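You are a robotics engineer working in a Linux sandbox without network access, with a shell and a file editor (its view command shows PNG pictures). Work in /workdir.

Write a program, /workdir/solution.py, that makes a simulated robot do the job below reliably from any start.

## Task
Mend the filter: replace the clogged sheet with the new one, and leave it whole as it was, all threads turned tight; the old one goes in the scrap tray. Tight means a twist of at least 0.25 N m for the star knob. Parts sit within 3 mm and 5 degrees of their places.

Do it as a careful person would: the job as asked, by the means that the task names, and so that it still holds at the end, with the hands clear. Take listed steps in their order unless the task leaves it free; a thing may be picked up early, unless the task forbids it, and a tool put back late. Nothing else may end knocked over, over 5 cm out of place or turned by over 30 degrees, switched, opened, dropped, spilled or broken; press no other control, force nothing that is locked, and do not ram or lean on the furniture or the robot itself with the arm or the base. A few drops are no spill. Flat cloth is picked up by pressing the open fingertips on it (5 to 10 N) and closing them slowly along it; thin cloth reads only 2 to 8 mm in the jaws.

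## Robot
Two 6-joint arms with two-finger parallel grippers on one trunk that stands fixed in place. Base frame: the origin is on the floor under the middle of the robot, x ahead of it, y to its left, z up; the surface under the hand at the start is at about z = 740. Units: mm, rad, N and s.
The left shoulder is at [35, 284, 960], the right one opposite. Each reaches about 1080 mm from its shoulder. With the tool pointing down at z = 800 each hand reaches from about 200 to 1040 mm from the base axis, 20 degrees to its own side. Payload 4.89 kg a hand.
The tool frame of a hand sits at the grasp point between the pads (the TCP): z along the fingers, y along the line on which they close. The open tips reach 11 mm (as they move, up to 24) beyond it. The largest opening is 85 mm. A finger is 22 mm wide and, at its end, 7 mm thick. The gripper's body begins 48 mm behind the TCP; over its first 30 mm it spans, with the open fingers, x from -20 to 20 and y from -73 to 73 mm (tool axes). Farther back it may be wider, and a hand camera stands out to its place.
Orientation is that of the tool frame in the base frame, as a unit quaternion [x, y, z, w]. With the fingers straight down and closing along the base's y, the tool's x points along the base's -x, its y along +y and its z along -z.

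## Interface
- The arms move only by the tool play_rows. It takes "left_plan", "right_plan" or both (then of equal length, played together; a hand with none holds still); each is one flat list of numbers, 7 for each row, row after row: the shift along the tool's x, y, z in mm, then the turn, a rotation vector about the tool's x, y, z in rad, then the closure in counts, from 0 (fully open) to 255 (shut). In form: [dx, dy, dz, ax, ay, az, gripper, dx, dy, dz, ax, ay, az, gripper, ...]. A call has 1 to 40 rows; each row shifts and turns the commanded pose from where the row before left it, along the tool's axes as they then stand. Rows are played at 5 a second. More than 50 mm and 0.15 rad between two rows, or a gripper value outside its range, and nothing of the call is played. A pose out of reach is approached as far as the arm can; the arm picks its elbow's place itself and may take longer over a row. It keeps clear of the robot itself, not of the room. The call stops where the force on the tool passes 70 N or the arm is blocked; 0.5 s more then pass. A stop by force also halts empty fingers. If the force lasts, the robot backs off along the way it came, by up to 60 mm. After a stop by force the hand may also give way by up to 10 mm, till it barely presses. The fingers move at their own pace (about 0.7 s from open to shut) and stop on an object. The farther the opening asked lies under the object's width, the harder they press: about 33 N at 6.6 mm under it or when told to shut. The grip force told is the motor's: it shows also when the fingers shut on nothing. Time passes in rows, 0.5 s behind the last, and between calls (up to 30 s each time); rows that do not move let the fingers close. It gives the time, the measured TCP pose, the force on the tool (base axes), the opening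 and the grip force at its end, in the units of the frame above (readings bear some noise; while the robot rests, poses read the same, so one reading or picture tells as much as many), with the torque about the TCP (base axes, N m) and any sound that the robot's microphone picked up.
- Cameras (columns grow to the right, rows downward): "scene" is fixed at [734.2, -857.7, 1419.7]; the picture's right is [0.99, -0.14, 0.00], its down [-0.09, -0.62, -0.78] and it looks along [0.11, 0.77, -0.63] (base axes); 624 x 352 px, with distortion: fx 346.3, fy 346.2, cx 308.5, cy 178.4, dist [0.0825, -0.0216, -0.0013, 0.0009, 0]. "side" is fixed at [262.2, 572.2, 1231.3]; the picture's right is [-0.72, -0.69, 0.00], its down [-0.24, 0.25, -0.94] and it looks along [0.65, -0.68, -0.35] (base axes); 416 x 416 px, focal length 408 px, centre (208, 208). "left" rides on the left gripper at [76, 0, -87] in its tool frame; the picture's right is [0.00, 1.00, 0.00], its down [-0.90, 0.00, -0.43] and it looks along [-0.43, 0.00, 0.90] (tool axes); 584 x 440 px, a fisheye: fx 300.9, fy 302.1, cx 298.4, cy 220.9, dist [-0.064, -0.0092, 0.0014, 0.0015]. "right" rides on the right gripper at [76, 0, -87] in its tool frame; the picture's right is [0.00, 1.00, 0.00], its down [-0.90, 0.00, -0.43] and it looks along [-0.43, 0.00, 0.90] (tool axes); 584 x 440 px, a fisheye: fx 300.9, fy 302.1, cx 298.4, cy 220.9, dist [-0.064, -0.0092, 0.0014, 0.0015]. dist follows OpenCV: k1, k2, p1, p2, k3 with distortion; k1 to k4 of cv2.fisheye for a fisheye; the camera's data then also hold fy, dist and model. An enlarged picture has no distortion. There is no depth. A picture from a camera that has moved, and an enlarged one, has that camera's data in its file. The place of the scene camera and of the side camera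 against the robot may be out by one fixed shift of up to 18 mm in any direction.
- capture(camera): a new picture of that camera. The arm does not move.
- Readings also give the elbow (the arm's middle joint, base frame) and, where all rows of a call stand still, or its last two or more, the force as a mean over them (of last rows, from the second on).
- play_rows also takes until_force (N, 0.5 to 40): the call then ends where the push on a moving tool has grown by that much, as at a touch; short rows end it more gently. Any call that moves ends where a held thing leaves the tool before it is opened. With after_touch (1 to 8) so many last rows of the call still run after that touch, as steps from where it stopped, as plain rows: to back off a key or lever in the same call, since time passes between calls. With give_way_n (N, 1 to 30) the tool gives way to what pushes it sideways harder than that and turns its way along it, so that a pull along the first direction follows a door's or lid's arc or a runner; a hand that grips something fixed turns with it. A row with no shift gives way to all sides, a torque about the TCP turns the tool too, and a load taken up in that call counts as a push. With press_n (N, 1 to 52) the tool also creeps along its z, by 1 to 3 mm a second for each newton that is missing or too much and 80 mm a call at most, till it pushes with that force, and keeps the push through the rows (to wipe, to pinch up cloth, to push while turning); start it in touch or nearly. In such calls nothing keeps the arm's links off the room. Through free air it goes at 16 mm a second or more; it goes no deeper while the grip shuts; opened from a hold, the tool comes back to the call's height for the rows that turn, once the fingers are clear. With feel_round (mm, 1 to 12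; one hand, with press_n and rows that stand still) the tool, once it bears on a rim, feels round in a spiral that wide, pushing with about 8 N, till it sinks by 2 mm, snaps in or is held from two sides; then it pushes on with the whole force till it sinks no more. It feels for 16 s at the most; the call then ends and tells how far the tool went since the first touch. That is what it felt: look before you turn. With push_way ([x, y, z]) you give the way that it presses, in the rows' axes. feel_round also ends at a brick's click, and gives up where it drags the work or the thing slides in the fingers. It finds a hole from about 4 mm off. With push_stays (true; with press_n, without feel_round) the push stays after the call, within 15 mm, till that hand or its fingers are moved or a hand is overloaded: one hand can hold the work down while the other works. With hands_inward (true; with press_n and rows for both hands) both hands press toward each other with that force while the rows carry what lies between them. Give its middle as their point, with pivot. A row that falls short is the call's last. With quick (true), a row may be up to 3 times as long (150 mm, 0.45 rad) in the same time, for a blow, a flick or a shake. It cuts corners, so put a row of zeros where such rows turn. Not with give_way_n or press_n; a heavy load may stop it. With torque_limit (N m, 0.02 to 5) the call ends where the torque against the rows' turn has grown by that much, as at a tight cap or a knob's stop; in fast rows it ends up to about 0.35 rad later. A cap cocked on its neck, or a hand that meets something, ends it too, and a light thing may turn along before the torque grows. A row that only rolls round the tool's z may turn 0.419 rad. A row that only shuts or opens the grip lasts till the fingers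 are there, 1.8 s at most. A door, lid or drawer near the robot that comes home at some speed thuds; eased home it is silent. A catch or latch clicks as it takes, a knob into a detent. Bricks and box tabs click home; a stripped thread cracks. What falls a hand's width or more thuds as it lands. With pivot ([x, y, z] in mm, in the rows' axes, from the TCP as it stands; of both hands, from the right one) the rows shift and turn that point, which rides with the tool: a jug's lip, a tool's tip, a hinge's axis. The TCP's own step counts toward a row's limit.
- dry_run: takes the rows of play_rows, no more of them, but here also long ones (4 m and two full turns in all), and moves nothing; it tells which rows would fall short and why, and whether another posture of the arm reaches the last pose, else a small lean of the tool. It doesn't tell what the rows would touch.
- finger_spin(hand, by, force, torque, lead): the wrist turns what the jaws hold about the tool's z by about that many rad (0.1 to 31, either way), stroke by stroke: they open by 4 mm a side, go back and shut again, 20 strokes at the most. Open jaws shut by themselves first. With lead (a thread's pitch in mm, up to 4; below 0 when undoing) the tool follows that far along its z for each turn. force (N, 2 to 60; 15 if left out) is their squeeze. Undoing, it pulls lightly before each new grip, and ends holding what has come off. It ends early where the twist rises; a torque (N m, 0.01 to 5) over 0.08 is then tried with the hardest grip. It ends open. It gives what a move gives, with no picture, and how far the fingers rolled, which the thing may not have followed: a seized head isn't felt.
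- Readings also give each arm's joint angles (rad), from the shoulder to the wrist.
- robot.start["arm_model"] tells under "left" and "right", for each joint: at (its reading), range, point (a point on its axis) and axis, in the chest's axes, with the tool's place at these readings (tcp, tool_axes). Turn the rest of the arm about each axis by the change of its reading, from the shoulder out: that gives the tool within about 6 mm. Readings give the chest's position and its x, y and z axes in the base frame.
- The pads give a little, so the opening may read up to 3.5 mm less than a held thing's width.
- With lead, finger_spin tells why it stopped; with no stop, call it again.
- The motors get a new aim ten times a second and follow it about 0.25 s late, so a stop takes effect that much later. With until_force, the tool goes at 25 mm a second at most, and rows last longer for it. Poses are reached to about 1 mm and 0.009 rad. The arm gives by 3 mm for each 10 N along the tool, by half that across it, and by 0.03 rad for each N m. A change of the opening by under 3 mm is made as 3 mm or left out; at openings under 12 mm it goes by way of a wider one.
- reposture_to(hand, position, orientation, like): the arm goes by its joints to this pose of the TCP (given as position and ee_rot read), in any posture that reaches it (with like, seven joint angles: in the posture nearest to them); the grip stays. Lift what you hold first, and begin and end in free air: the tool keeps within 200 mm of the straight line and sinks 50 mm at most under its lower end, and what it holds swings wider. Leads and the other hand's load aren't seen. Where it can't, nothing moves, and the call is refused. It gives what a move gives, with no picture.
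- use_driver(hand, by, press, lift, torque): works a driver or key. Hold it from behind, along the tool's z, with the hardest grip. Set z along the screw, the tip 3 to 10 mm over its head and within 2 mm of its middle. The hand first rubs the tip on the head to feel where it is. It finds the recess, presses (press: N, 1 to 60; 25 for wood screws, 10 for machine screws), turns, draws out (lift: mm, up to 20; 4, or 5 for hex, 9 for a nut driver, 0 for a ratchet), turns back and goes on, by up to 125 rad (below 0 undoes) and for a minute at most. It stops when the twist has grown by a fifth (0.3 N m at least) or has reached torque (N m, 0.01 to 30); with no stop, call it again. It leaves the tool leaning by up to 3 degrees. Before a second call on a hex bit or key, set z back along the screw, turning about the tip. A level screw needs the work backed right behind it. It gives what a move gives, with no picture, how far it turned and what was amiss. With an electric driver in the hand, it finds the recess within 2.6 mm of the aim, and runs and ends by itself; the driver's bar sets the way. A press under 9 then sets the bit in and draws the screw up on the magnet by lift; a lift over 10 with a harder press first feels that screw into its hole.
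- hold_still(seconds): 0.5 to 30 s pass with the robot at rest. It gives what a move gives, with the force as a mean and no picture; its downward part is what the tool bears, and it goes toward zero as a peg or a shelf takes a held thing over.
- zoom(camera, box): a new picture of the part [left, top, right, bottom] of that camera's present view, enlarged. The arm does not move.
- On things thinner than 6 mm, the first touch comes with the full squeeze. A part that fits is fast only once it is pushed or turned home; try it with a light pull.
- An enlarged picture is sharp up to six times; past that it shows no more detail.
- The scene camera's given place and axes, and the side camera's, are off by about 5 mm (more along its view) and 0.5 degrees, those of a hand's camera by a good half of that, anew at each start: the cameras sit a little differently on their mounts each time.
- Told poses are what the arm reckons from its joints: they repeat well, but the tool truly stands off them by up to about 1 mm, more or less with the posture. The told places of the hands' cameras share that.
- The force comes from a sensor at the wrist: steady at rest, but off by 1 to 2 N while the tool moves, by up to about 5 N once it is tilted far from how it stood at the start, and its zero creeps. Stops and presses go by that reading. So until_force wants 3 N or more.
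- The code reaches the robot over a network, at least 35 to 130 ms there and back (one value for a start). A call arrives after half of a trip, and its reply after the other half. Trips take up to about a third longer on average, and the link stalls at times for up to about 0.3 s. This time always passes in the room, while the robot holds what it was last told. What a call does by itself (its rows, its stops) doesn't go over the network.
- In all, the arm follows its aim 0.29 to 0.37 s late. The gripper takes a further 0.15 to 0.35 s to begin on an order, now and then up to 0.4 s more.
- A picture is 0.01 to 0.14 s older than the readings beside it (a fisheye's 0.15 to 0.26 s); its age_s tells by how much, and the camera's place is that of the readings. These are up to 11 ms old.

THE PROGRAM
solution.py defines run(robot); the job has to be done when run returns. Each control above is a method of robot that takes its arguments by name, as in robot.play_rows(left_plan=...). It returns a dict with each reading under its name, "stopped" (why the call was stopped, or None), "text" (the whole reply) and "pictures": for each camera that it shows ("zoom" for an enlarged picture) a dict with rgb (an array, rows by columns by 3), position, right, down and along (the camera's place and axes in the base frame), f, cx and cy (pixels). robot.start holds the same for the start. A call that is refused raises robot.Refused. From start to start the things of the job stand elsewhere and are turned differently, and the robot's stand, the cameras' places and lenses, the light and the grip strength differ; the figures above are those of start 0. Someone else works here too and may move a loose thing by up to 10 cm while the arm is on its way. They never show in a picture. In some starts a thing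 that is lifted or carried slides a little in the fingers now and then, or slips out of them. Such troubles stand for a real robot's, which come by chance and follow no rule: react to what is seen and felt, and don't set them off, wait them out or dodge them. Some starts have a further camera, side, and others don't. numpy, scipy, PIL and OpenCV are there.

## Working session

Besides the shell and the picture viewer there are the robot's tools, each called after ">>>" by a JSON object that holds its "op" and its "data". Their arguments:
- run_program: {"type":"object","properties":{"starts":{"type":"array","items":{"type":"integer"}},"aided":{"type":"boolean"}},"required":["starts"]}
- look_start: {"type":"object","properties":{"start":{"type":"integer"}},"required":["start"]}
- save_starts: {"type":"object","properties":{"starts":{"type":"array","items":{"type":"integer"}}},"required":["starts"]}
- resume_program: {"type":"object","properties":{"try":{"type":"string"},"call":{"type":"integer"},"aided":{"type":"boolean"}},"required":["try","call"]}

Start 0 reads:
time_s: 0.0
left_position: [523.3, 199.9, 1157.4]
left_ee_rot: [0.0, 1.0, 0.0, 0.0]
left_ft_force: [0.2, -0.2, -0.3]
left_ft_torque: [0.03, 0.02, 0.0]
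left_width: 85.3
left_gripper_force: 0.0
left_joint angles: [0.18, 0.009, 0.0, 1.525, 1.534, 1.571, 0.18]
left_elbow: [62.0, 412.0, 1385.1]
right_position: [590.9, -282.0, 1066.9]
right_ee_rot: [0.0, 1.0, 0.0, 0.0]
right_ft_force: [0.2, 0.1, 0.0]
right_ft_torque: [-0.01, 0.02, 0.0]
right_width: 85.3
right_gripper_force: 0.0
right_joint angles: [0.007, 0.11, 0.0, 1.648, 1.759, 1.571, 0.007]
right_elbow: [107.0, -413.0, 1382.1]
chest position: [-0.0, -0.1, 959.9]
chest axes: [[1.0, 0.0, 0.0], [0.0, 1.0, 0.0], [0.0, 0.0, 1.0]]
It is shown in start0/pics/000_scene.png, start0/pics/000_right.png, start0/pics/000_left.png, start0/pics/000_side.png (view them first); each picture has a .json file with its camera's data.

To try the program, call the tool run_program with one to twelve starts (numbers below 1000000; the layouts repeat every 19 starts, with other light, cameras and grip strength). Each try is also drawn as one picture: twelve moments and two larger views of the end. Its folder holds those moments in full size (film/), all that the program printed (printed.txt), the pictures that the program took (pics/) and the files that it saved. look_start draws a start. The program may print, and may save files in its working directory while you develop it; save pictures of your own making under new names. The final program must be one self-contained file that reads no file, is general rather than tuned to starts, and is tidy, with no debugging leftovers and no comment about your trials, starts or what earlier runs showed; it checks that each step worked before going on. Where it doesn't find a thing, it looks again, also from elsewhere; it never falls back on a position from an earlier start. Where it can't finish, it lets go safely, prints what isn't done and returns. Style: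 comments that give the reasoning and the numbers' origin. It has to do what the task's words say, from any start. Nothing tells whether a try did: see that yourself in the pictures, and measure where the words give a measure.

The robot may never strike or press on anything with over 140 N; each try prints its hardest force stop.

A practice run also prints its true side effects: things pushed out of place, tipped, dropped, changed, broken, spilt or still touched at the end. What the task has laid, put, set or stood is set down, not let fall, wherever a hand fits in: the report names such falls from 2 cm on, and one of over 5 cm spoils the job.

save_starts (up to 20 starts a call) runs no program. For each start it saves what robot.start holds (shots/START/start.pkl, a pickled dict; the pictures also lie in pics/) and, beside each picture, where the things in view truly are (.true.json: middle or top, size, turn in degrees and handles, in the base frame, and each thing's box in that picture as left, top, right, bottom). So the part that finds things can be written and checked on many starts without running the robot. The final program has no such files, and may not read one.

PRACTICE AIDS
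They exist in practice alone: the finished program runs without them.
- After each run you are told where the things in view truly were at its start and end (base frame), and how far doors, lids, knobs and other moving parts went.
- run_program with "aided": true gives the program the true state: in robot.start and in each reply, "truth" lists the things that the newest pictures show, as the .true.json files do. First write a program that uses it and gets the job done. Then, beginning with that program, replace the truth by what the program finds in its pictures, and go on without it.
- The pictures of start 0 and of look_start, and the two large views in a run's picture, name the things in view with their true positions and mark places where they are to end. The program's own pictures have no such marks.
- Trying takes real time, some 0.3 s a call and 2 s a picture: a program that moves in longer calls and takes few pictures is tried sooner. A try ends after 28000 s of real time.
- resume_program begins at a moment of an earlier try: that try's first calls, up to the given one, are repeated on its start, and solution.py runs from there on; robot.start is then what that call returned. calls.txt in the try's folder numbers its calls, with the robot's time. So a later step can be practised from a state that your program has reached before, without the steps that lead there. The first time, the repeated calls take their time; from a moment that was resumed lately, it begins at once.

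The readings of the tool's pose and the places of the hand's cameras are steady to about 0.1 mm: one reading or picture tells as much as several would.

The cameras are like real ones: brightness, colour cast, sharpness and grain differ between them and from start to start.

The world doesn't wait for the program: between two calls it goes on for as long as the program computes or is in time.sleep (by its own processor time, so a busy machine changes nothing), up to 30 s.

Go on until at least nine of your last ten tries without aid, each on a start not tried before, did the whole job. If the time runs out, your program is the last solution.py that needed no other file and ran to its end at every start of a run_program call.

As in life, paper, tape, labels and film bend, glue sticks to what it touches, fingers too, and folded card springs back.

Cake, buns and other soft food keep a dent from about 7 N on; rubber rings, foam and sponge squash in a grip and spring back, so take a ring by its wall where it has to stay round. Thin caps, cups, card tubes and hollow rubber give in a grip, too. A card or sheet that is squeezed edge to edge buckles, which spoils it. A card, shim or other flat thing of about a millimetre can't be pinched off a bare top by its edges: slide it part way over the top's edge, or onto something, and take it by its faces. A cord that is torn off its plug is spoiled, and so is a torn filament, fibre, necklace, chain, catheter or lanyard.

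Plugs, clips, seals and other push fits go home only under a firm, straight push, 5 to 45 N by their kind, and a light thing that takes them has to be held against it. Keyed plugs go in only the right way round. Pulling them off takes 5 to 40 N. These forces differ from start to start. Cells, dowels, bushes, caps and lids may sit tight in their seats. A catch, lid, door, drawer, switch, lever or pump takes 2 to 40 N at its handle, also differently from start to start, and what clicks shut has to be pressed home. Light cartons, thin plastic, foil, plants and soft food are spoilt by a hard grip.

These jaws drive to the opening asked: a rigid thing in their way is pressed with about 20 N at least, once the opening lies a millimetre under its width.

```bash
cd /workdir; ls -laR . | head -50; cat start0/pics/*.json
```

```text
.:
total 16
drwxr-xr-x  4 agent agent 4096 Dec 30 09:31 .
drwxr-xr-x 22 root  root  4096 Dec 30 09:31 ..
drwxr-xr-x  2 agent agent 4096 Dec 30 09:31 pics
drwxr-xr-x  3 agent agent 4096 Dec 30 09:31 start0

./pics:
total 8
drwxr-xr-x 2 agent agent 4096 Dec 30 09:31 .
drwxr-xr-x 4 agent agent 4096 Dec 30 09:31 ..

./start0:
total 12
drwxr-xr-x 3 agent agent 4096 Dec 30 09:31 .
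drwxr-xr-x 4 agent agent 4096 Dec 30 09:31 ..
drwxr-xr-x 2 agent agent 4096 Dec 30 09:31 pics

./start0/pics:
total 1296
drwxr-xr-x 2 agent agent   4096 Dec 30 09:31 .
drwxr-xr-x 3 agent agent   4096 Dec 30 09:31 ..
-rw-r--r-- 1 agent agent    271 Jan  1  1970 000_left.json
-rw-r--r-- 1 agent agent 334556 Jan  1  1970 000_left.png
-rw-r--r-- 1 agent agent    268 Jan  1  1970 000_right.json
-rw-r--r-- 1 agent agent 348974 Jan  1  1970 000_right.png
-rw-r--r-- 1 agent agent    275 Jan  1  1970 000_scene.json
-rw-r--r-- 1 agent agent 350760 Jan  1  1970 000_scene.png
-rw-r--r-- 1 agent agent    197 Jan  1  1970 000_side.json
-rw-r--r-- 1 agent agent 260872 Jan  1  1970 000_side.png
{"position": [447.9, 199.6, 1244.1], "right": [0.0004, 1.0, -0.0003], "down": [0.9027, -0.0002, 0.4301], "along": [0.4301, -0.0004, -0.9027], "f": 300.9, "cx": 298.4, "cy": 220.9, "fy": 302.1, "dist": [-0.064, -0.0092, 0.0014, 0.0015], "model": "fisheye", "age_s": 0.215}{"position": [514.8, -281.7, 1154.7], "right": [0.0003, 1.0, -0.0007], "down": [0.9027, 0.0, 0.4303], "along": [0.4303, -0.0008, -0.9027], "f": 300.9, "cx": 298.4, "cy": 220.9, "fy": 302.1, "dist": [-0.064, -0.0092, 0.0014, 0.0015], "model": "fisheye", "age_s": 0.224}{"position": [734.2, -857.7, 1419.7], "right": [0.9898, -0.1428, 0.0], "down": [-0.0896, -0.6215, -0.7782], "along": [0.1111, 0.7703, -0.628], "f": 346.3, "cx": 308.5, "cy": 178.4, "fy": 346.2, "dist": [0.0825, -0.0216, -0.0013, 0.0009, 0], "model": "radial", "age_s": 0.103}{"position": [262.2, 572.2, 1231.3], "right": [-0.7242, -0.6896, 0.0], "down": [-0.2418, 0.2539, -0.9365], "along": [0.6458, -0.6782, -0.3506], "f": 408.0, "cx": 208.0, "cy": 208.0, "age_s": 0.094}
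```

View /workdir/start0/pics/000_scene.png

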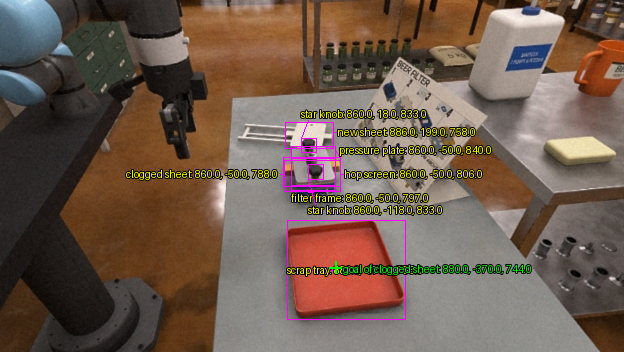

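View /workdir/start0/pics/000_right.png

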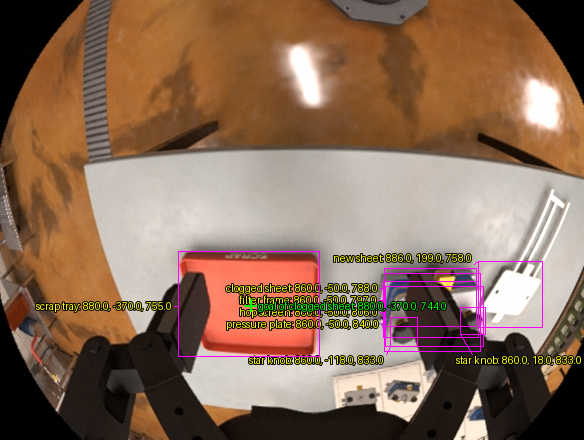

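View /workdir/start0/pics/000_left.png

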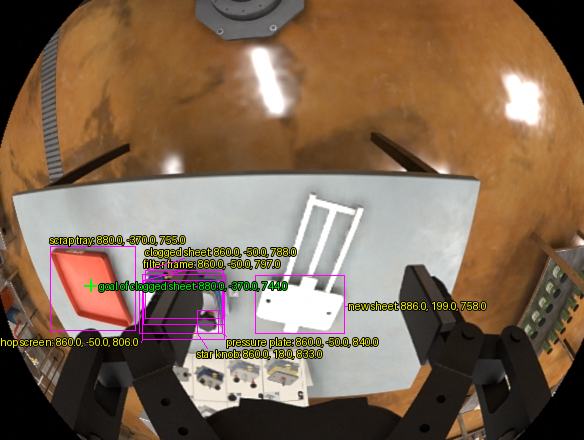

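View /workdir/start0/pics/000_side.png

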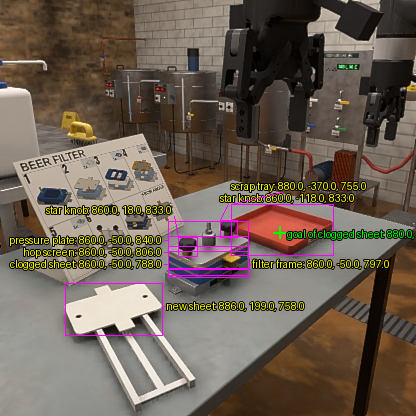

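>>> {"op": "save_starts", "data": {"starts": [0,1,2,3,4,5,6,7,8,9,10,11,12,13,14,15,16,17,18]}}

```text
shots/0: start.pkl, pics/000_scene.true.json, pics/000_right.true.json, pics/000_left.true.json, pics/000_side.true.json
shots/1: start.pkl, pics/000_scene.true.json, pics/000_right.true.json, pics/000_left.true.json, pics/000_side.true.json
shots/2: start.pkl, pics/000_scene.true.json, pics/000_right.true.json, pics/000_left.true.json, pics/000_side.true.json
shots/3: start.pkl, pics/000_scene.true.json, pics/000_right.true.json, pics/000_left.true.json, pics/000_side.true.json
shots/4: start.pkl, pics/000_scene.true.json, pics/000_right.true.json, pics/000_left.true.json, pics/000_side.true.json
shots/5: start.pkl, pics/000_scene.true.json, pics/000_right.true.json, pics/000_left.true.json, pics/000_side.true.json
shots/6: start.pkl, pics/000_scene.true.json, pics/000_right.true.json, pics/000_left.true.json, pics/000_side.true.json
shots/7: start.pkl, pics/000_scene.true.json, pics/000_right.true.json, pics/000_left.true.json, pics/000_side.true.json
shots/8: start.pkl, pics/000_scene.true.json, pics/000_right.true.json, pics/000_left.true.json, pics/000_side.true.json
shots/9: start.pkl, pics/000_scene.true.json, pics/000_right.true.json, pics/000_left.true.json, pics/000_side.true.json
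shots/10: start.pkl, pics/000_scene.true.json, pics/000_right.true.json, pics/000_left.true.json, pics/000_side.true.json
shots/11: start.pkl, pics/000_scene.true.json, pics/000_right.true.json, pics/000_left.true.json, pics/000_side.true.json
shots/12: start.pkl, pics/000_scene.true.json, pics/000_right.true.json, pics/000_left.true.json, pics/000_side.true.json
shots/13: start.pkl, pics/000_scene.true.json, pics/000_right.true.json, pics/000_left.true.json, pics/000_side.true.json
shots/14: start.pkl, pics/000_scene.true.json, pics/000_right.true.json, pics/000_left.true.json, pics/000_side.true.json
shots/15: start.pkl, pics/000_scene.true.json, pics/000_right.true.json, pics/000_left.true.json, pics/000_side.true.json
shots/16: start.pkl, pics/000_scene.true.json, pics/000_right.true.json, pics/000_left.true.json, pics/000_side.true.json
shots/17: start.pkl, pics/000_scene.true.json, pics/000_right.true.json, pics/000_left.true.json, pics/000_side.true.json
shots/18: start.pkl, pics/000_scene.true.json, pics/000_right.true.json, pics/000_left.true.json, pics/000_side.true.json
```

```bash
cd /workdir; ls -R shots | head -40; nproc; free -g; python3 -c "import cv2,scipy,numpy;print(cv2.__version__,scipy.__version__,numpy.__version__)"; python3 --version; pip list 2>/dev/null
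```

```text
shots:
0
1
10
11
12
13
14
15
16
17
18
2
3
4
5
6
7
8
9

shots/0:
pics
start.pkl

shots/0/pics:
000_left.json
000_left.png
000_left.true.json
000_right.json
000_right.png
000_right.true.json
000_scene.json
000_scene.png
000_scene.true.json
000_side.json
000_side.png
000_side.true.json

shots/1:
2
               total        used        free      shared  buff/cache   available
Mem:               3           0           3           0           0           3
Swap:              0           0           0
4.12.0 1.16.1 2.3.5
Python 3.13.15
```

```bash
cd /workdir; cat shots/0/pics/000_scene.true.json; echo; python3 -c "
import pickle,numpy as np
d=pickle.load(open('shots/0/start.pkl','rb'))
for k,v in d.items():
    if k=='pictures':
        for c,p in v.items(): print(c,{a:(b if a!='rgb' else b.shape) for a,b in p.items()})
    else: print(k,':',v)
"
python3 - <<'E'
import json,glob
for s in range(19):
    T={}
    for f in sorted(glob.glob(f'/workdir/shots/{s}/pics/*.true.json')):
        j=json.load(open(f))
        if s==0 and 'scene' in f: print(type(j))
E
```

```text
{"time_s": 0.0, "things": [{"name": "new sheet", "centre": [886.0, 199.0, 758.0], "size": [170.0, 166.0, 4.0], "yaw": -106.0, "tilt": 0, "foot_top_z": [756.0, 760.0], "box": [285, 122, 333, 148]}, {"name": "hop screen", "centre": [860.0, -50.0, 806.0], "size": [170.0, 166.0, 4.0], "yaw": -90.0, "tilt": 0, "foot_top_z": [804.0, 808.0], "box": [283, 157, 340, 186]}, {"name": "filter frame", "centre": [860.0, -50.0, 797.0], "size": [170.0, 110.0, 14.0], "yaw": -90.0, "tilt": 0, "foot_top_z": [790.0, 804.0], "box": [291, 158, 335, 190]}, {"name": "pressure plate", "centre": [860.0, -50.0, 840.0], "size": [170.0, 110.0, 65.0], "yaw": -90.0, "tilt": 0, "foot_top_z": [808.0, 873.0], "box": [291, 146, 335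, 185]}, {"name": "star knob", "centre": [860.0, 18.0, 833.0], "size": [41.0, 41.0, 33.0], "yaw": -90.0, "tilt": 0, "foot_top_z": [817.0, 850.0], "box": [301, 138, 316, 152]}, {"name": "star knob", "centre": [860.0, -118.0, 833.0], "size": [41.0, 41.0, 33.0], "yaw": -90.0, "tilt": 0, "foot_top_z": [817.0, 850.0], "box": [308, 164, 323, 179]}, {"name": "clogged sheet", "centre": [860.0, -50.0, 788.0], "size": [170.0, 166.0, 4.0], "yaw": -90.0, "tilt": 0, "foot_top_z": [786.0, 790.0], "box": [284, 160, 340, 191]}, {"name": "scrap tray", "top": [880.0, -370.0, 744.0], "size": [220.0, 220.0], "yaw": -90.0}, {"name": "scrap tray", "centre": [880.0, -370.0, 755.0], "size": [230.0, 230.0, 30.0], "yaw": -90.0, "tilt": 0, "foot_top_z": [740.0, 770.0], "box": [287, 220, 405, 319]}]}
stopped : None
text : time_s: 0.0
left_position: [523.3, 199.9, 1157.4]
left_ee_rot: [0.0, 1.0, 0.0, 0.0]
left_ft_force: [0.2, -0.2, -0.3]
left_ft_torque: [0.03, 0.02, 0.0]
left_width: 85.3
left_gripper_force: 0.0
left_joint angles: [0.18, 0.009, 0.0, 1.525, 1.534, 1.571, 0.18]
left_elbow: [62.0, 412.0, 1385.1]
right_position: [590.9, -282.0, 1066.9]
right_ee_rot: [0.0, 1.0, 0.0, 0.0]
right_ft_force: [0.2, 0.1, 0.0]
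right_ft_torque: [-0.01, 0.02, 0.0]
right_width: 85.3
right_gripper_force: 0.0
right_joint angles: [0.007, 0.11, 0.0, 1.648, 1.759, 1.571, 0.007]
right_elbow: [107.0, -413.0, 1382.1]
chest position: [-0.0, -0.1, 959.9]
chest axes: [[1.0, 0.0, 0.0], [0.0, 1.0, 0.0], [0.0, 0.0, 1.0]]
time_s : 0.0
left_position : [523.3, 199.9, 1157.4]
left_ee_rot : [0.0, 1.0, 0.0, 0.0]
left_ft_force : [0.2, -0.2, -0.3]
left_ft_torque : [0.03, 0.02, 0.0]
left_width : 85.3
left_gripper_force : 0.0
left_joint angles : [0.18, 0.009, 0.0, 1.525, 1.534, 1.571, 0.18]
left_elbow : [62.0, 412.0, 1385.1]
right_position : [590.9, -282.0, 1066.9]
right_ee_rot : [0.0, 1.0, 0.0, 0.0]
right_ft_force : [0.2, 0.1, 0.0]
right_ft_torque : [-0.01, 0.02, 0.0]
right_width : 85.3
right_gripper_force : 0.0
right_joint angles : [0.007, 0.11, 0.0, 1.648, 1.759, 1.571, 0.007]
right_elbow : [107.0, -413.0, 1382.1]
chest position : [-0.0, -0.1, 959.9]
chest axes : [[1.0, 0.0, 0.0], [0.0, 1.0, 0.0], [0.0, 0.0, 1.0]]
scene {'position': array([ 734.2, -857.7, 1419.7]), 'right': array([ 0.9898, -0.1428,  0.    ]), 'down': array([-0.0896, -0.6215, -0.7782]), 'along': array([ 0.1111,  0.7703, -0.628 ]), 'f': 346.3, 'cx': 308.5, 'cy': 178.4, 'fy': 346.2, 'dist': array([ 0.0825, -0.0216, -0.0013,  0.0009,  0.    ]), 'model': 'radial', 'age_s': 0.103, 'rgb': (352, 624, 3)}
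right {'position': array([ 514.8, -281.7, 1154.7]), 'right': array([ 3.e-04,  1.e+00, -7.e-04]), 'down': array([0.9027, 0.    , 0.4303]), 'along': array([ 4.303e-01, -8.000e-04, -9.027e-01]), 'f': 300.9, 'cx': 298.4, 'cy': 220.9, 'fy': 302.1, 'dist': array([-0.064 , -0.0092,  0.0014,  0.0015]), 'model': 'fisheye', 'age_s': 0.224, 'rgb': (440, 584, 3)}
left {'position': array([ 447.9,  199.6, 1244.1]), 'right': array([ 4.e-04,  1.e+00, -3.e-04]), 'down': array([ 9.027e-01, -2.000e-04,  4.301e-01]), 'along': array([ 4.301e-01, -4.000e-04, -9.027e-01]), 'f': 300.9, 'cx': 298.4, 'cy': 220.9, 'fy': 302.1, 'dist': array([-0.064 , -0.0092,  0.0014,  0.0015]), 'model': 'fisheye', 'age_s': 0.215, 'rgb': (440, 584, 3)}
side {'position': array([ 262.2,  572.2, 1231.3]), 'right': array([-0.7242, -0.6896,  0.    ]), 'down': array([-0.2418,  0.2539, -0.9365]), 'along': array([ 0.6458, -0.6782, -0.3506]), 'f': 408.0, 'cx': 208.0, 'cy': 208.0, 'age_s': 0.094, 'rgb': (416, 416, 3)}
arm_model : {'left': {'at': [0.17942, 0.00855, 0.00017, 1.52524, 1.53327, 1.57149, 0.17925], 'range': [[-2.96706, 2.96706], [-1.65806, 1.95477], [0.0, 0.0], [0.03491, 2.86234], [-1.15192, 4.76475], [-2.96706, 2.96706], [-3.05433, 3.05433]], 'point': [[60.0, 420.0, 0.0], [35.4, 284.2, 0.0], [35.4, 284.2, 0.0], [62.3, 412.5, 425.0], [447.8, 342.5, 439.5], [425.1, 217.6, 439.5], [523.4, 199.8, 339.5]], 'axis': [[0.0, 0.0, -1.0], [0.1785, 0.9839, 0.0], [0.0, 0.0, 0.0], [0.1785, 0.9839, 0.0], [-0.1785, -0.9839, 0.0], [0.9839, -0.1785, -0.0004], [0.0003, -0.0007, 1.0]], 'slides': [False, False, False, False, False, False, False], 'tcp': [523.4, 199.9, 197.4], 'tool_axes': [[-1.0, 0.0003, 0.0003], [0.0003, 1.0, 0.0007], [-0.0003, 0.0007, -1.0]]}, 'right': {'at': [0.0075, 0.11048, 0.0, 1.64829, 1.75877, 1.5708, 0.00785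], 'range': [[-2.96706, 2.96706], [-1.65806, 1.95477], [0.0, 0.0], [0.03491, 2.86234], [-1.15192, 4.76475], [-2.96706, 2.96706], [-3.05433, 3.05433]], 'point': [[60.0, -420.0, 0.0], [59.0, -282.0, 0.0], [59.0, -282.0, 0.0], [106.8, -412.6, 422.4], [491.9, -409.8, 349.2], [490.9, -282.8, 349.2], [590.9, -282.0, 249.2]], 'axis': [[0.0, 0.0, 1.0], [-0.0075, 1.0, 0.0], [0.0, 0.0, 0.0], [-0.0075, 1.0, 0.0], [0.0075, -1.0, 0.0], [-1.0, -0.0075, 0.0], [0.0, 0.0, -1.0]], 'slides': [False, False, False, False, False, False, False], 'tcp': [590.9, -282.0, 107.1], 'tool_axes': [[-1.0, 0.0003, 0.0], [0.0003, 1.0, 0.0], [0.0, 0.0, -1.0]]}}
<class 'dict'>
```

```bash
cd /workdir; python3 - <<'E'
import json,glob,pickle
import numpy as np
from PIL import Image
for s in range(19):
    T=[]
    for f in sorted(glob.glob(f'/workdir/shots/{s}/pics/*.true.json')):
        j=json.load(open(f))
        for t in j['things']:
            t.pop('box',None)
            if t not in T: T.append(t)
    d=pickle.load(open(f'shots/{s}/start.pkl','rb'))
    print('==',s,d['left_position'],d['right_position'],d['chest position'],list(d['pictures']), d['pictures']['scene']['position'])
    for t in sorted(T,key=lambda t:t['name']):
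        if 'top' in t: continue
        print('   ',t['name'],t.get('centre'),t['size'],t['yaw'],t.get('foot_top_z'))
for cam in ['scene','left','right']:
    ims=[Image.fromarray(pickle.load(open(f'shots/{s}/start.pkl','rb'))['pictures'][cam]['rgb']) for s in range(19)]
    w,h=ims[0].size
    for part in range(2):
        M=Image.new('RGB',(w*3,h*3 if part==0 else h*4))
        for i,im in enumerate(ims[part*9:part*9+9+part]): M.paste(im,((i%3)*w,(i//3)*h))
        M.save(f'/tmp/m_{cam}{part}.png')
E
```

```text
== 0 [523.3, 199.9, 1157.4] [590.9, -282.0, 1066.9] [-0.0, -0.1, 959.9] ['scene', 'right', 'left', 'side'] [ 734.2 -857.7 1419.7]
    clogged sheet [860.0, -50.0, 788.0] [170.0, 166.0, 4.0] -90.0 [786.0, 790.0]
    filter frame [860.0, -50.0, 797.0] [170.0, 110.0, 14.0] -90.0 [790.0, 804.0]
    hop screen [860.0, -50.0, 806.0] [170.0, 166.0, 4.0] -90.0 [804.0, 808.0]
    new sheet [886.0, 199.0, 758.0] [170.0, 166.0, 4.0] -106.0 [756.0, 760.0]
    pressure plate [860.0, -50.0, 840.0] [170.0, 110.0, 65.0] -90.0 [808.0, 873.0]
    scrap tray [880.0, -370.0, 755.0] [230.0, 230.0, 30.0] -90.0 [740.0, 770.0]
    star knob [860.0, 18.0, 833.0] [41.0, 41.0, 33.0] -90.0 [817.0, 850.0]
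    star knob [860.0, -118.0, 833.0] [41.0, 41.0, 33.0] -90.0 [817.0, 850.0]
== 1 [512.3, 229.2, 1088.0] [586.6, -281.0, 1109.2] [-0.1, 0.1, 959.9] ['scene', 'right', 'left', 'side'] [ 406.9  445.3 1733.4]
    clogged sheet [810.0, 0.0, 788.0] [170.0, 166.0, 4.0] -90.0 [786.0, 790.0]
    filter frame [810.0, 0.0, 797.0] [170.0, 110.0, 14.0] -90.0 [790.0, 804.0]
    hop screen [810.0, 0.0, 806.0] [170.0, 166.0, 4.0] -90.0 [804.0, 808.0]
    new sheet [881.0, 352.0, 758.0] [170.0, 166.0, 4.0] -65.0 [756.0, 760.0]
    pressure plate [810.0, 0.0, 840.0] [170.0, 110.0, 65.0] -90.0 [808.0, 873.0]
    scrap tray [830.0, -320.0, 755.0] [230.0, 230.0, 30.0] -90.0 [740.0, 770.0]
    sheet rest [791.0, 309.0, 748.0] [100.0, 300.0, 16.0] -65.0 [740.0, 756.0]
    star knob [810.0, 68.0, 833.0] [41.0, 41.0, 33.0] -90.0 [817.0, 850.0]
    star knob [810.0, -68.0, 833.0] [41.0, 41.0, 33.0] -90.0 [817.0, 850.0]
== 2 [581.1, 328.5, 1136.3] [548.9, -112.3, 1123.2] [-0.1, 0.1, 959.9] ['scene', 'right', 'left', 'side'] [ 590.5 -534.5 1602.6]
    clogged sheet [860.0, 100.0, 788.0] [170.0, 166.0, 4.0] -90.0 [786.0, 790.0]
    filter frame [860.0, 100.0, 797.0] [170.0, 110.0, 14.0] -90.0 [790.0, 804.0]
    hop screen [860.0, 100.0, 806.0] [170.0, 166.0, 4.0] -90.0 [804.0, 808.0]
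    new sheet [908.0, 428.0, 758.0] [170.0, 166.0, 4.0] -82.0 [756.0, 760.0]
    pressure plate [860.0, 100.0, 840.0] [170.0, 110.0, 65.0] -90.0 [808.0, 873.0]
    star knob [860.0, 168.0, 833.0] [41.0, 41.0, 33.0] -90.0 [817.0, 850.0]
    star knob [860.0, 32.0, 833.0] [41.0, 41.0, 33.0] -90.0 [817.0, 850.0]
== 3 [622.4, 352.1, 1154.1] [534.0, -170.5, 1130.7] [-0.0, 0.1, 960.0] ['scene', 'right', 'left', 'side'] [  232.8 -1330.9  1745.3]
    clogged sheet [810.0, 50.0, 788.0] [170.0, 166.0, 4.0] -90.0 [786.0, 790.0]
    filter frame [810.0, 50.0, 797.0] [170.0, 110.0, 14.0] -90.0 [790.0, 804.0]
    hop screen [810.0, 50.0, 806.0] [170.0, 166.0, 4.0] -90.0 [804.0, 808.0]
    new sheet [873.0, 308.0, 758.0] [170.0, 166.0, 4.0] -89.0 [756.0, 760.0]
    pressure plate [810.0, 50.0, 840.0] [170.0, 110.0, 65.0] -90.0 [808.0, 873.0]
    sheet rest [773.0, 307.0, 748.0] [100.0, 300.0, 16.0] -89.0 [740.0, 756.0]
    star knob [810.0, 118.0, 833.0] [41.0, 41.0, 33.0] -90.0 [817.0, 850.0]
    star knob [810.0, -18.0, 833.0] [41.0, 41.0, 33.0] -90.0 [817.0, 850.0]
== 4 [520.7, 206.9, 1109.2] [521.7, -204.8, 1120.1] [-0.0, -0.1, 960.2] ['scene', 'right', 'left', 'side'] [ 209.3 -996.1 2186. ]
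    clogged sheet [810.0, 0.0, 788.0] [170.0, 166.0, 4.0] -90.0 [786.0, 790.0]
    filter frame [810.0, 0.0, 797.0] [170.0, 110.0, 14.0] -90.0 [790.0, 804.0]
    hop screen [810.0, 0.0, 806.0] [170.0, 166.0, 4.0] -90.0 [804.0, 808.0]
    new sheet [884.0, 193.0, 758.0] [170.0, 166.0, 4.0] -95.0 [756.0, 760.0]
    pressure plate [810.0, 0.0, 840.0] [170.0, 110.0, 65.0] -90.0 [808.0, 873.0]
    sheet rest [784.0, 201.0, 748.0] [100.0, 300.0, 16.0] -95.0 [740.0, 756.0]
    star knob [810.0, 68.0, 833.0] [41.0, 41.0, 33.0] -90.0 [817.0, 850.0]
    star knob [810.0, -68.0, 833.0] [41.0, 41.0, 33.0] -90.0 [817.0, 850.0]
== 5 [594.0, 301.4, 1119.6] [543.9, -134.5, 1125.4] [0.0, -0.1, 959.9] ['scene', 'right', 'left', 'side'] [ 638.7 -438.9 1701.3]
    clogged sheet [810.0, 100.0, 788.0] [170.0, 166.0, 4.0] -90.0 [786.0, 790.0]
    filter frame [810.0, 100.0, 797.0] [170.0, 110.0, 14.0] -90.0 [790.0, 804.0]
    hop screen [810.0, 100.0, 806.0] [170.0, 166.0, 4.0] -90.0 [804.0, 808.0]
    new sheet [898.0, 378.0, 758.0] [170.0, 166.0, 4.0] -82.0 [756.0, 760.0]
    pressure plate [810.0, 100.0, 840.0] [170.0, 110.0, 65.0] -90.0 [808.0, 873.0]
    sheet rest [799.0, 365.0, 748.0] [100.0, 300.0, 16.0] -82.0 [740.0, 756.0]
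    star knob [810.0, 168.0, 833.0] [41.0, 41.0, 33.0] -90.0 [817.0, 850.0]
    star knob [810.0, 32.0, 833.0] [41.0, 41.0, 33.0] -90.0 [817.0, 850.0]
== 6 [573.3, 260.3, 1060.4] [548.9, -112.7, 1110.7] [0.1, -0.1, 959.9] ['scene', 'right', 'left', 'side'] [ 464.2  694.9 1470.9]
    clogged sheet [810.0, 100.0, 788.0] [170.0, 166.0, 4.0] -90.0 [786.0, 790.0]
    filter frame [810.0, 100.0, 797.0] [170.0, 110.0, 14.0] -90.0 [790.0, 804.0]
    hop screen [810.0, 100.0, 806.0] [170.0, 166.0, 4.0] -90.0 [804.0, 808.0]
    new sheet [863.0, 316.0, 758.0] [170.0, 166.0, 4.0] -107.0 [756.0, 760.0]
    pressure plate [810.0, 100.0, 840.0] [170.0, 110.0, 65.0] -90.0 [808.0, 873.0]
    sheet rest [767.0, 345.0, 748.0] [100.0, 300.0, 16.0] -107.0 [740.0, 756.0]
    star knob [810.0, 168.0, 833.0] [41.0, 41.0, 33.0] -90.0 [817.0, 850.0]
    star knob [810.0, 32.0, 833.0] [41.0, 41.0, 33.0] -90.0 [817.0, 850.0]
== 7 [667.0, 289.2, 1050.2] [529.1, -185.2, 1050.0] [-0.1, -0.0, 959.9] ['scene', 'right', 'left', 'side'] [ 447.  -605.7 1593.4]
    clogged sheet [860.0, 0.0, 788.0] [170.0, 166.0, 4.0] -90.0 [786.0, 790.0]
    filter frame [860.0, 0.0, 797.0] [170.0, 110.0, 14.0] -90.0 [790.0, 804.0]
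    hop screen [860.0, 0.0, 806.0] [170.0, 166.0, 4.0] -90.0 [804.0, 808.0]
    new sheet [933.0, 219.0, 758.0] [170.0, 166.0, 4.0] -107.0 [756.0, 760.0]
    pressure plate [860.0, 0.0, 840.0] [170.0, 110.0, 65.0] -90.0 [808.0, 873.0]
    sheet rest [837.0, 249.0, 748.0] [100.0, 300.0, 16.0] -107.0 [740.0, 756.0]
    star knob [860.0, 68.0, 833.0] [41.0, 41.0, 33.0] -90.0 [817.0, 850.0]
    star knob [860.0, -68.0, 833.0] [41.0, 41.0, 33.0] -90.0 [817.0, 850.0]
== 8 [487.6, 276.9, 1133.2] [537.4, -158.8, 1048.9] [0.1, -0.1, 960.1] ['scene', 'right', 'left', 'side'] [ 467.5  557.3 1660.8]
    clogged sheet [860.0, 50.0, 788.0] [170.0, 166.0, 4.0] -90.0 [786.0, 790.0]
    filter frame [860.0, 50.0, 797.0] [170.0, 110.0, 14.0] -90.0 [790.0, 804.0]
    hop screen [860.0, 50.0, 806.0] [170.0, 166.0, 4.0] -90.0 [804.0, 808.0]
    new sheet [921.0, 315.0, 758.0] [170.0, 166.0, 4.0] -72.0 [756.0, 760.0]
    pressure plate [860.0, 50.0, 840.0] [170.0, 110.0, 65.0] -90.0 [808.0, 873.0]
    star knob [860.0, 118.0, 833.0] [41.0, 41.0, 33.0] -90.0 [817.0, 850.0]
    star knob [860.0, -18.0, 833.0] [41.0, 41.0, 33.0] -90.0 [817.0, 850.0]
== 9 [580.4, 259.4, 1089.7] [605.8, -232.5, 1101.4] [-0.1, 0.0, 959.8] ['scene', 'right', 'left', 'side'] [ 648.9  572.8 1578. ]
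    clogged sheet [810.0, 50.0, 788.0] [170.0, 166.0, 4.0] -90.0 [786.0, 790.0]
    filter frame [810.0, 50.0, 797.0] [170.0, 110.0, 14.0] -90.0 [790.0, 804.0]
    hop screen [810.0, 50.0, 806.0] [170.0, 166.0, 4.0] -90.0 [804.0, 808.0]
    new sheet [850.0, 251.0, 758.0] [170.0, 166.0, 4.0] -97.0 [756.0, 760.0]
    pressure plate [810.0, 50.0, 840.0] [170.0, 110.0, 65.0] -90.0 [808.0, 873.0]
    scrap tray [830.0, -270.0, 755.0] [230.0, 230.0, 30.0] -90.0 [740.0, 770.0]
    sheet rest [750.0, 262.0, 748.0] [100.0, 300.0, 16.0] -97.0 [740.0, 756.0]
    star knob [810.0, 118.0, 833.0] [41.0, 41.0, 33.0] -90.0 [817.0, 850.0]
    star knob [810.0, -18.0, 833.0] [41.0, 41.0, 33.0] -90.0 [817.0, 850.0]
== 10 [543.2, 139.0, 1134.1] [609.3, -353.9, 1088.8] [0.1, 0.1, 960.1] ['scene', 'right', 'left', 'side'] [ 530.   372.2 1643.6]
    clogged sheet [860.0, -50.0, 788.0] [170.0, 166.0, 4.0] -90.0 [786.0, 790.0]
    filter frame [860.0, -50.0, 797.0] [170.0, 110.0, 14.0] -90.0 [790.0, 804.0]
    hop screen [860.0, -50.0, 806.0] [170.0, 166.0, 4.0] -90.0 [804.0, 808.0]
    new sheet [893.0, 153.0, 758.0] [170.0, 166.0, 4.0] -80.0 [756.0, 760.0]
    pressure plate [860.0, -50.0, 840.0] [170.0, 110.0, 65.0] -90.0 [808.0, 873.0]
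    scrap tray [880.0, -370.0, 755.0] [230.0, 230.0, 30.0] -90.0 [740.0, 770.0]
    star knob [860.0, 18.0, 833.0] [41.0, 41.0, 33.0] -90.0 [817.0, 850.0]
    star knob [860.0, -118.0, 833.0] [41.0, 41.0, 33.0] -90.0 [817.0, 850.0]
== 11 [517.9, 216.7, 1145.4] [564.8, -218.8, 1144.1] [0.1, 0.0, 959.9] ['scene', 'right', 'left', 'side'] [ 547.9  533.9 1654.6]
    clogged sheet [810.0, 0.0, 788.0] [170.0, 166.0, 4.0] -90.0 [786.0, 790.0]
    filter frame [810.0, 0.0, 797.0] [170.0, 110.0, 14.0] -90.0 [790.0, 804.0]
    hop screen [810.0, 0.0, 806.0] [170.0, 166.0, 4.0] -90.0 [804.0, 808.0]
    new sheet [974.0, 242.0, 758.0] [170.0, 166.0, 4.0] -98.0 [756.0, 760.0]
    pressure plate [810.0, 0.0, 840.0] [170.0, 110.0, 65.0] -90.0 [808.0, 873.0]
    star knob [810.0, 68.0, 833.0] [41.0, 41.0, 33.0] -90.0 [817.0, 850.0]
    star knob [810.0, -68.0, 833.0] [41.0, 41.0, 33.0] -90.0 [817.0, 850.0]
== 12 [609.6, 206.4, 1108.7] [668.4, -368.0, 1082.8] [0.1, -0.1, 960.1] ['scene', 'right', 'left', 'side'] [ 455.1  600.  1949.5]
    clogged sheet [810.0, 0.0, 788.0] [170.0, 166.0, 4.0] -90.0 [786.0, 790.0]
    filter frame [810.0, 0.0, 797.0] [170.0, 110.0, 14.0] -90.0 [790.0, 804.0]
    hop screen [810.0, 0.0, 806.0] [170.0, 166.0, 4.0] -90.0 [804.0, 808.0]
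    new sheet [863.0, 242.0, 758.0] [170.0, 166.0, 4.0] -88.0 [756.0, 760.0]
    pressure plate [810.0, 0.0, 840.0] [170.0, 110.0, 65.0] -90.0 [808.0, 873.0]
    scrap tray [830.0, -320.0, 755.0] [230.0, 230.0, 30.0] -90.0 [740.0, 770.0]
    sheet rest [763.0, 239.0, 748.0] [100.0, 300.0, 16.0] -88.0 [740.0, 756.0]
    star knob [810.0, 68.0, 833.0] [41.0, 41.0, 33.0] -90.0 [817.0, 850.0]
    star knob [810.0, -68.0, 833.0] [41.0, 41.0, 33.0] -90.0 [817.0, 850.0]
== 13 [541.3, 143.0, 1126.3] [491.4, -270.0, 1137.4] [-0.1, -0.1, 959.9] ['scene', 'right', 'left', 'side'] [ 538.  -820.8 1539. ]
    clogged sheet [860.0, -100.0, 788.0] [170.0, 166.0, 4.0] -90.0 [786.0, 790.0]
    filter frame [860.0, -100.0, 797.0] [170.0, 110.0, 14.0] -90.0 [790.0, 804.0]
    hop screen [860.0, -100.0, 806.0] [170.0, 166.0, 4.0] -90.0 [804.0, 808.0]
    new sheet [894.0, 141.0, 758.0] [170.0, 166.0, 4.0] -108.0 [756.0, 760.0]
    pressure plate [860.0, -100.0, 840.0] [170.0, 110.0, 65.0] -90.0 [808.0, 873.0]
    star knob [860.0, -32.0, 833.0] [41.0, 41.0, 33.0] -90.0 [817.0, 850.0]
    star knob [860.0, -168.0, 833.0] [41.0, 41.0, 33.0] -90.0 [817.0, 850.0]
== 14 [511.0, 230.4, 1083.9] [503.9, -245.6, 1102.4] [-0.0, -0.1, 960.2] ['scene', 'right', 'left', 'side'] [ 369.1  765.9 1903.5]
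    clogged sheet [810.0, 0.0, 788.0] [170.0, 166.0, 4.0] -90.0 [786.0, 790.0]
    filter frame [810.0, 0.0, 797.0] [170.0, 110.0, 14.0] -90.0 [790.0, 804.0]
    hop screen [810.0, 0.0, 806.0] [170.0, 166.0, 4.0] -90.0 [804.0, 808.0]
    new sheet [894.0, 277.0, 758.0] [170.0, 166.0, 4.0] -105.0 [756.0, 760.0]
    pressure plate [810.0, 0.0, 840.0] [170.0, 110.0, 65.0] -90.0 [808.0, 873.0]
    sheet rest [798.0, 302.0, 748.0] [100.0, 300.0, 16.0] -105.0 [740.0, 756.0]
    star knob [810.0, 68.0, 833.0] [41.0, 41.0, 33.0] -90.0 [817.0, 850.0]
    star knob [810.0, -68.0, 833.0] [41.0, 41.0, 33.0] -90.0 [817.0, 850.0]
== 15 [572.8, 270.6, 1095.9] [572.2, -281.0, 1086.5] [0.1, -0.2, 959.8] ['scene', 'right', 'left', 'side'] [ 616.4 -750.9 1481.1]
    clogged sheet [810.0, 0.0, 788.0] [170.0, 166.0, 4.0] -90.0 [786.0, 790.0]
    filter frame [810.0, 0.0, 797.0] [170.0, 110.0, 14.0] -90.0 [790.0, 804.0]
    hop screen [810.0, 0.0, 806.0] [170.0, 166.0, 4.0] -90.0 [804.0, 808.0]
    new sheet [876.0, 276.0, 758.0] [170.0, 166.0, 4.0] -105.0 [756.0, 760.0]
    pressure plate [810.0, 0.0, 840.0] [170.0, 110.0, 65.0] -90.0 [808.0, 873.0]
    scrap tray [830.0, -320.0, 755.0] [230.0, 230.0, 30.0] -90.0 [740.0, 770.0]
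    sheet rest [779.0, 302.0, 748.0] [100.0, 300.0, 16.0] -105.0 [740.0, 756.0]
    star knob [810.0, 68.0, 833.0] [41.0, 41.0, 33.0] -90.0 [817.0, 850.0]
    star knob [810.0, -68.0, 833.0] [41.0, 41.0, 33.0] -90.0 [817.0, 850.0]
== 16 [526.4, 192.9, 1147.8] [543.3, -283.5, 1084.1] [-0.1, 0.1, 960.0] ['scene', 'right', 'left', 'side'] [ 384.  -787.3 1387.3]
    clogged sheet [810.0, -50.0, 788.0] [170.0, 166.0, 4.0] -90.0 [786.0, 790.0]
    filter frame [810.0, -50.0, 797.0] [170.0, 110.0, 14.0] -90.0 [790.0, 804.0]
    hop screen [810.0, -50.0, 806.0] [170.0, 166.0, 4.0] -90.0 [804.0, 808.0]
    new sheet [882.0, 235.0, 758.0] [170.0, 166.0, 4.0] -83.0 [756.0, 760.0]
    pressure plate [810.0, -50.0, 840.0] [170.0, 110.0, 65.0] -90.0 [808.0, 873.0]
    star knob [810.0, 18.0, 833.0] [41.0, 41.0, 33.0] -90.0 [817.0, 850.0]
    star knob [810.0, -118.0, 833.0] [41.0, 41.0, 33.0] -90.0 [817.0, 850.0]
== 17 [531.9, 176.9, 1053.2] [607.0, -292.1, 1062.0] [0.2, 0.1, 960.1] ['scene', 'right', 'left', 'side'] [ 533.9  436.5 1636.3]
    clogged sheet [860.0, -50.0, 788.0] [170.0, 166.0, 4.0] -90.0 [786.0, 790.0]
    filter frame [860.0, -50.0, 797.0] [170.0, 110.0, 14.0] -90.0 [790.0, 804.0]
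    hop screen [860.0, -50.0, 806.0] [170.0, 166.0, 4.0] -90.0 [804.0, 808.0]
    new sheet [879.0, 169.0, 758.0] [170.0, 166.0, 4.0] -74.0 [756.0, 760.0]
    pressure plate [860.0, -50.0, 840.0] [170.0, 110.0, 65.0] -90.0 [808.0, 873.0]
    scrap tray [880.0, -370.0, 755.0] [230.0, 230.0, 30.0] -90.0 [740.0, 770.0]
    sheet rest [783.0, 142.0, 748.0] [100.0, 300.0, 16.0] -74.0 [740.0, 756.0]
    star knob [860.0, 18.0, 833.0] [41.0, 41.0, 33.0] -90.0 [817.0, 850.0]
    star knob [860.0, -118.0, 833.0] [41.0, 41.0, 33.0] -90.0 [817.0, 850.0]
== 18 [556.5, 230.6, 1080.4] [532.9, -173.9, 1152.8] [-0.1, 0.1, 960.0] ['scene', 'right', 'left', 'side'] [ 471.8 -706.6 1454.6]
    clogged sheet [810.0, 0.0, 788.0] [170.0, 166.0, 4.0] -90.0 [786.0, 790.0]
    filter frame [810.0, 0.0, 797.0] [170.0, 110.0, 14.0] -90.0 [790.0, 804.0]
    hop screen [810.0, 0.0, 806.0] [170.0, 166.0, 4.0] -90.0 [804.0, 808.0]
    new sheet [848.0, 270.0, 758.0] [170.0, 166.0, 4.0] -84.0 [756.0, 760.0]
    pressure plate [810.0, 0.0, 840.0] [170.0, 110.0, 65.0] -90.0 [808.0, 873.0]
    sheet rest [748.0, 259.0, 748.0] [100.0, 300.0, 16.0] -84.0 [740.0, 756.0]
    star knob [810.0, 68.0, 833.0] [41.0, 41.0, 33.0] -90.0 [817.0, 850.0]
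    star knob [810.0, -68.0, 833.0] [41.0, 41.0, 33.0] -90.0 [817.0, 850.0]
```

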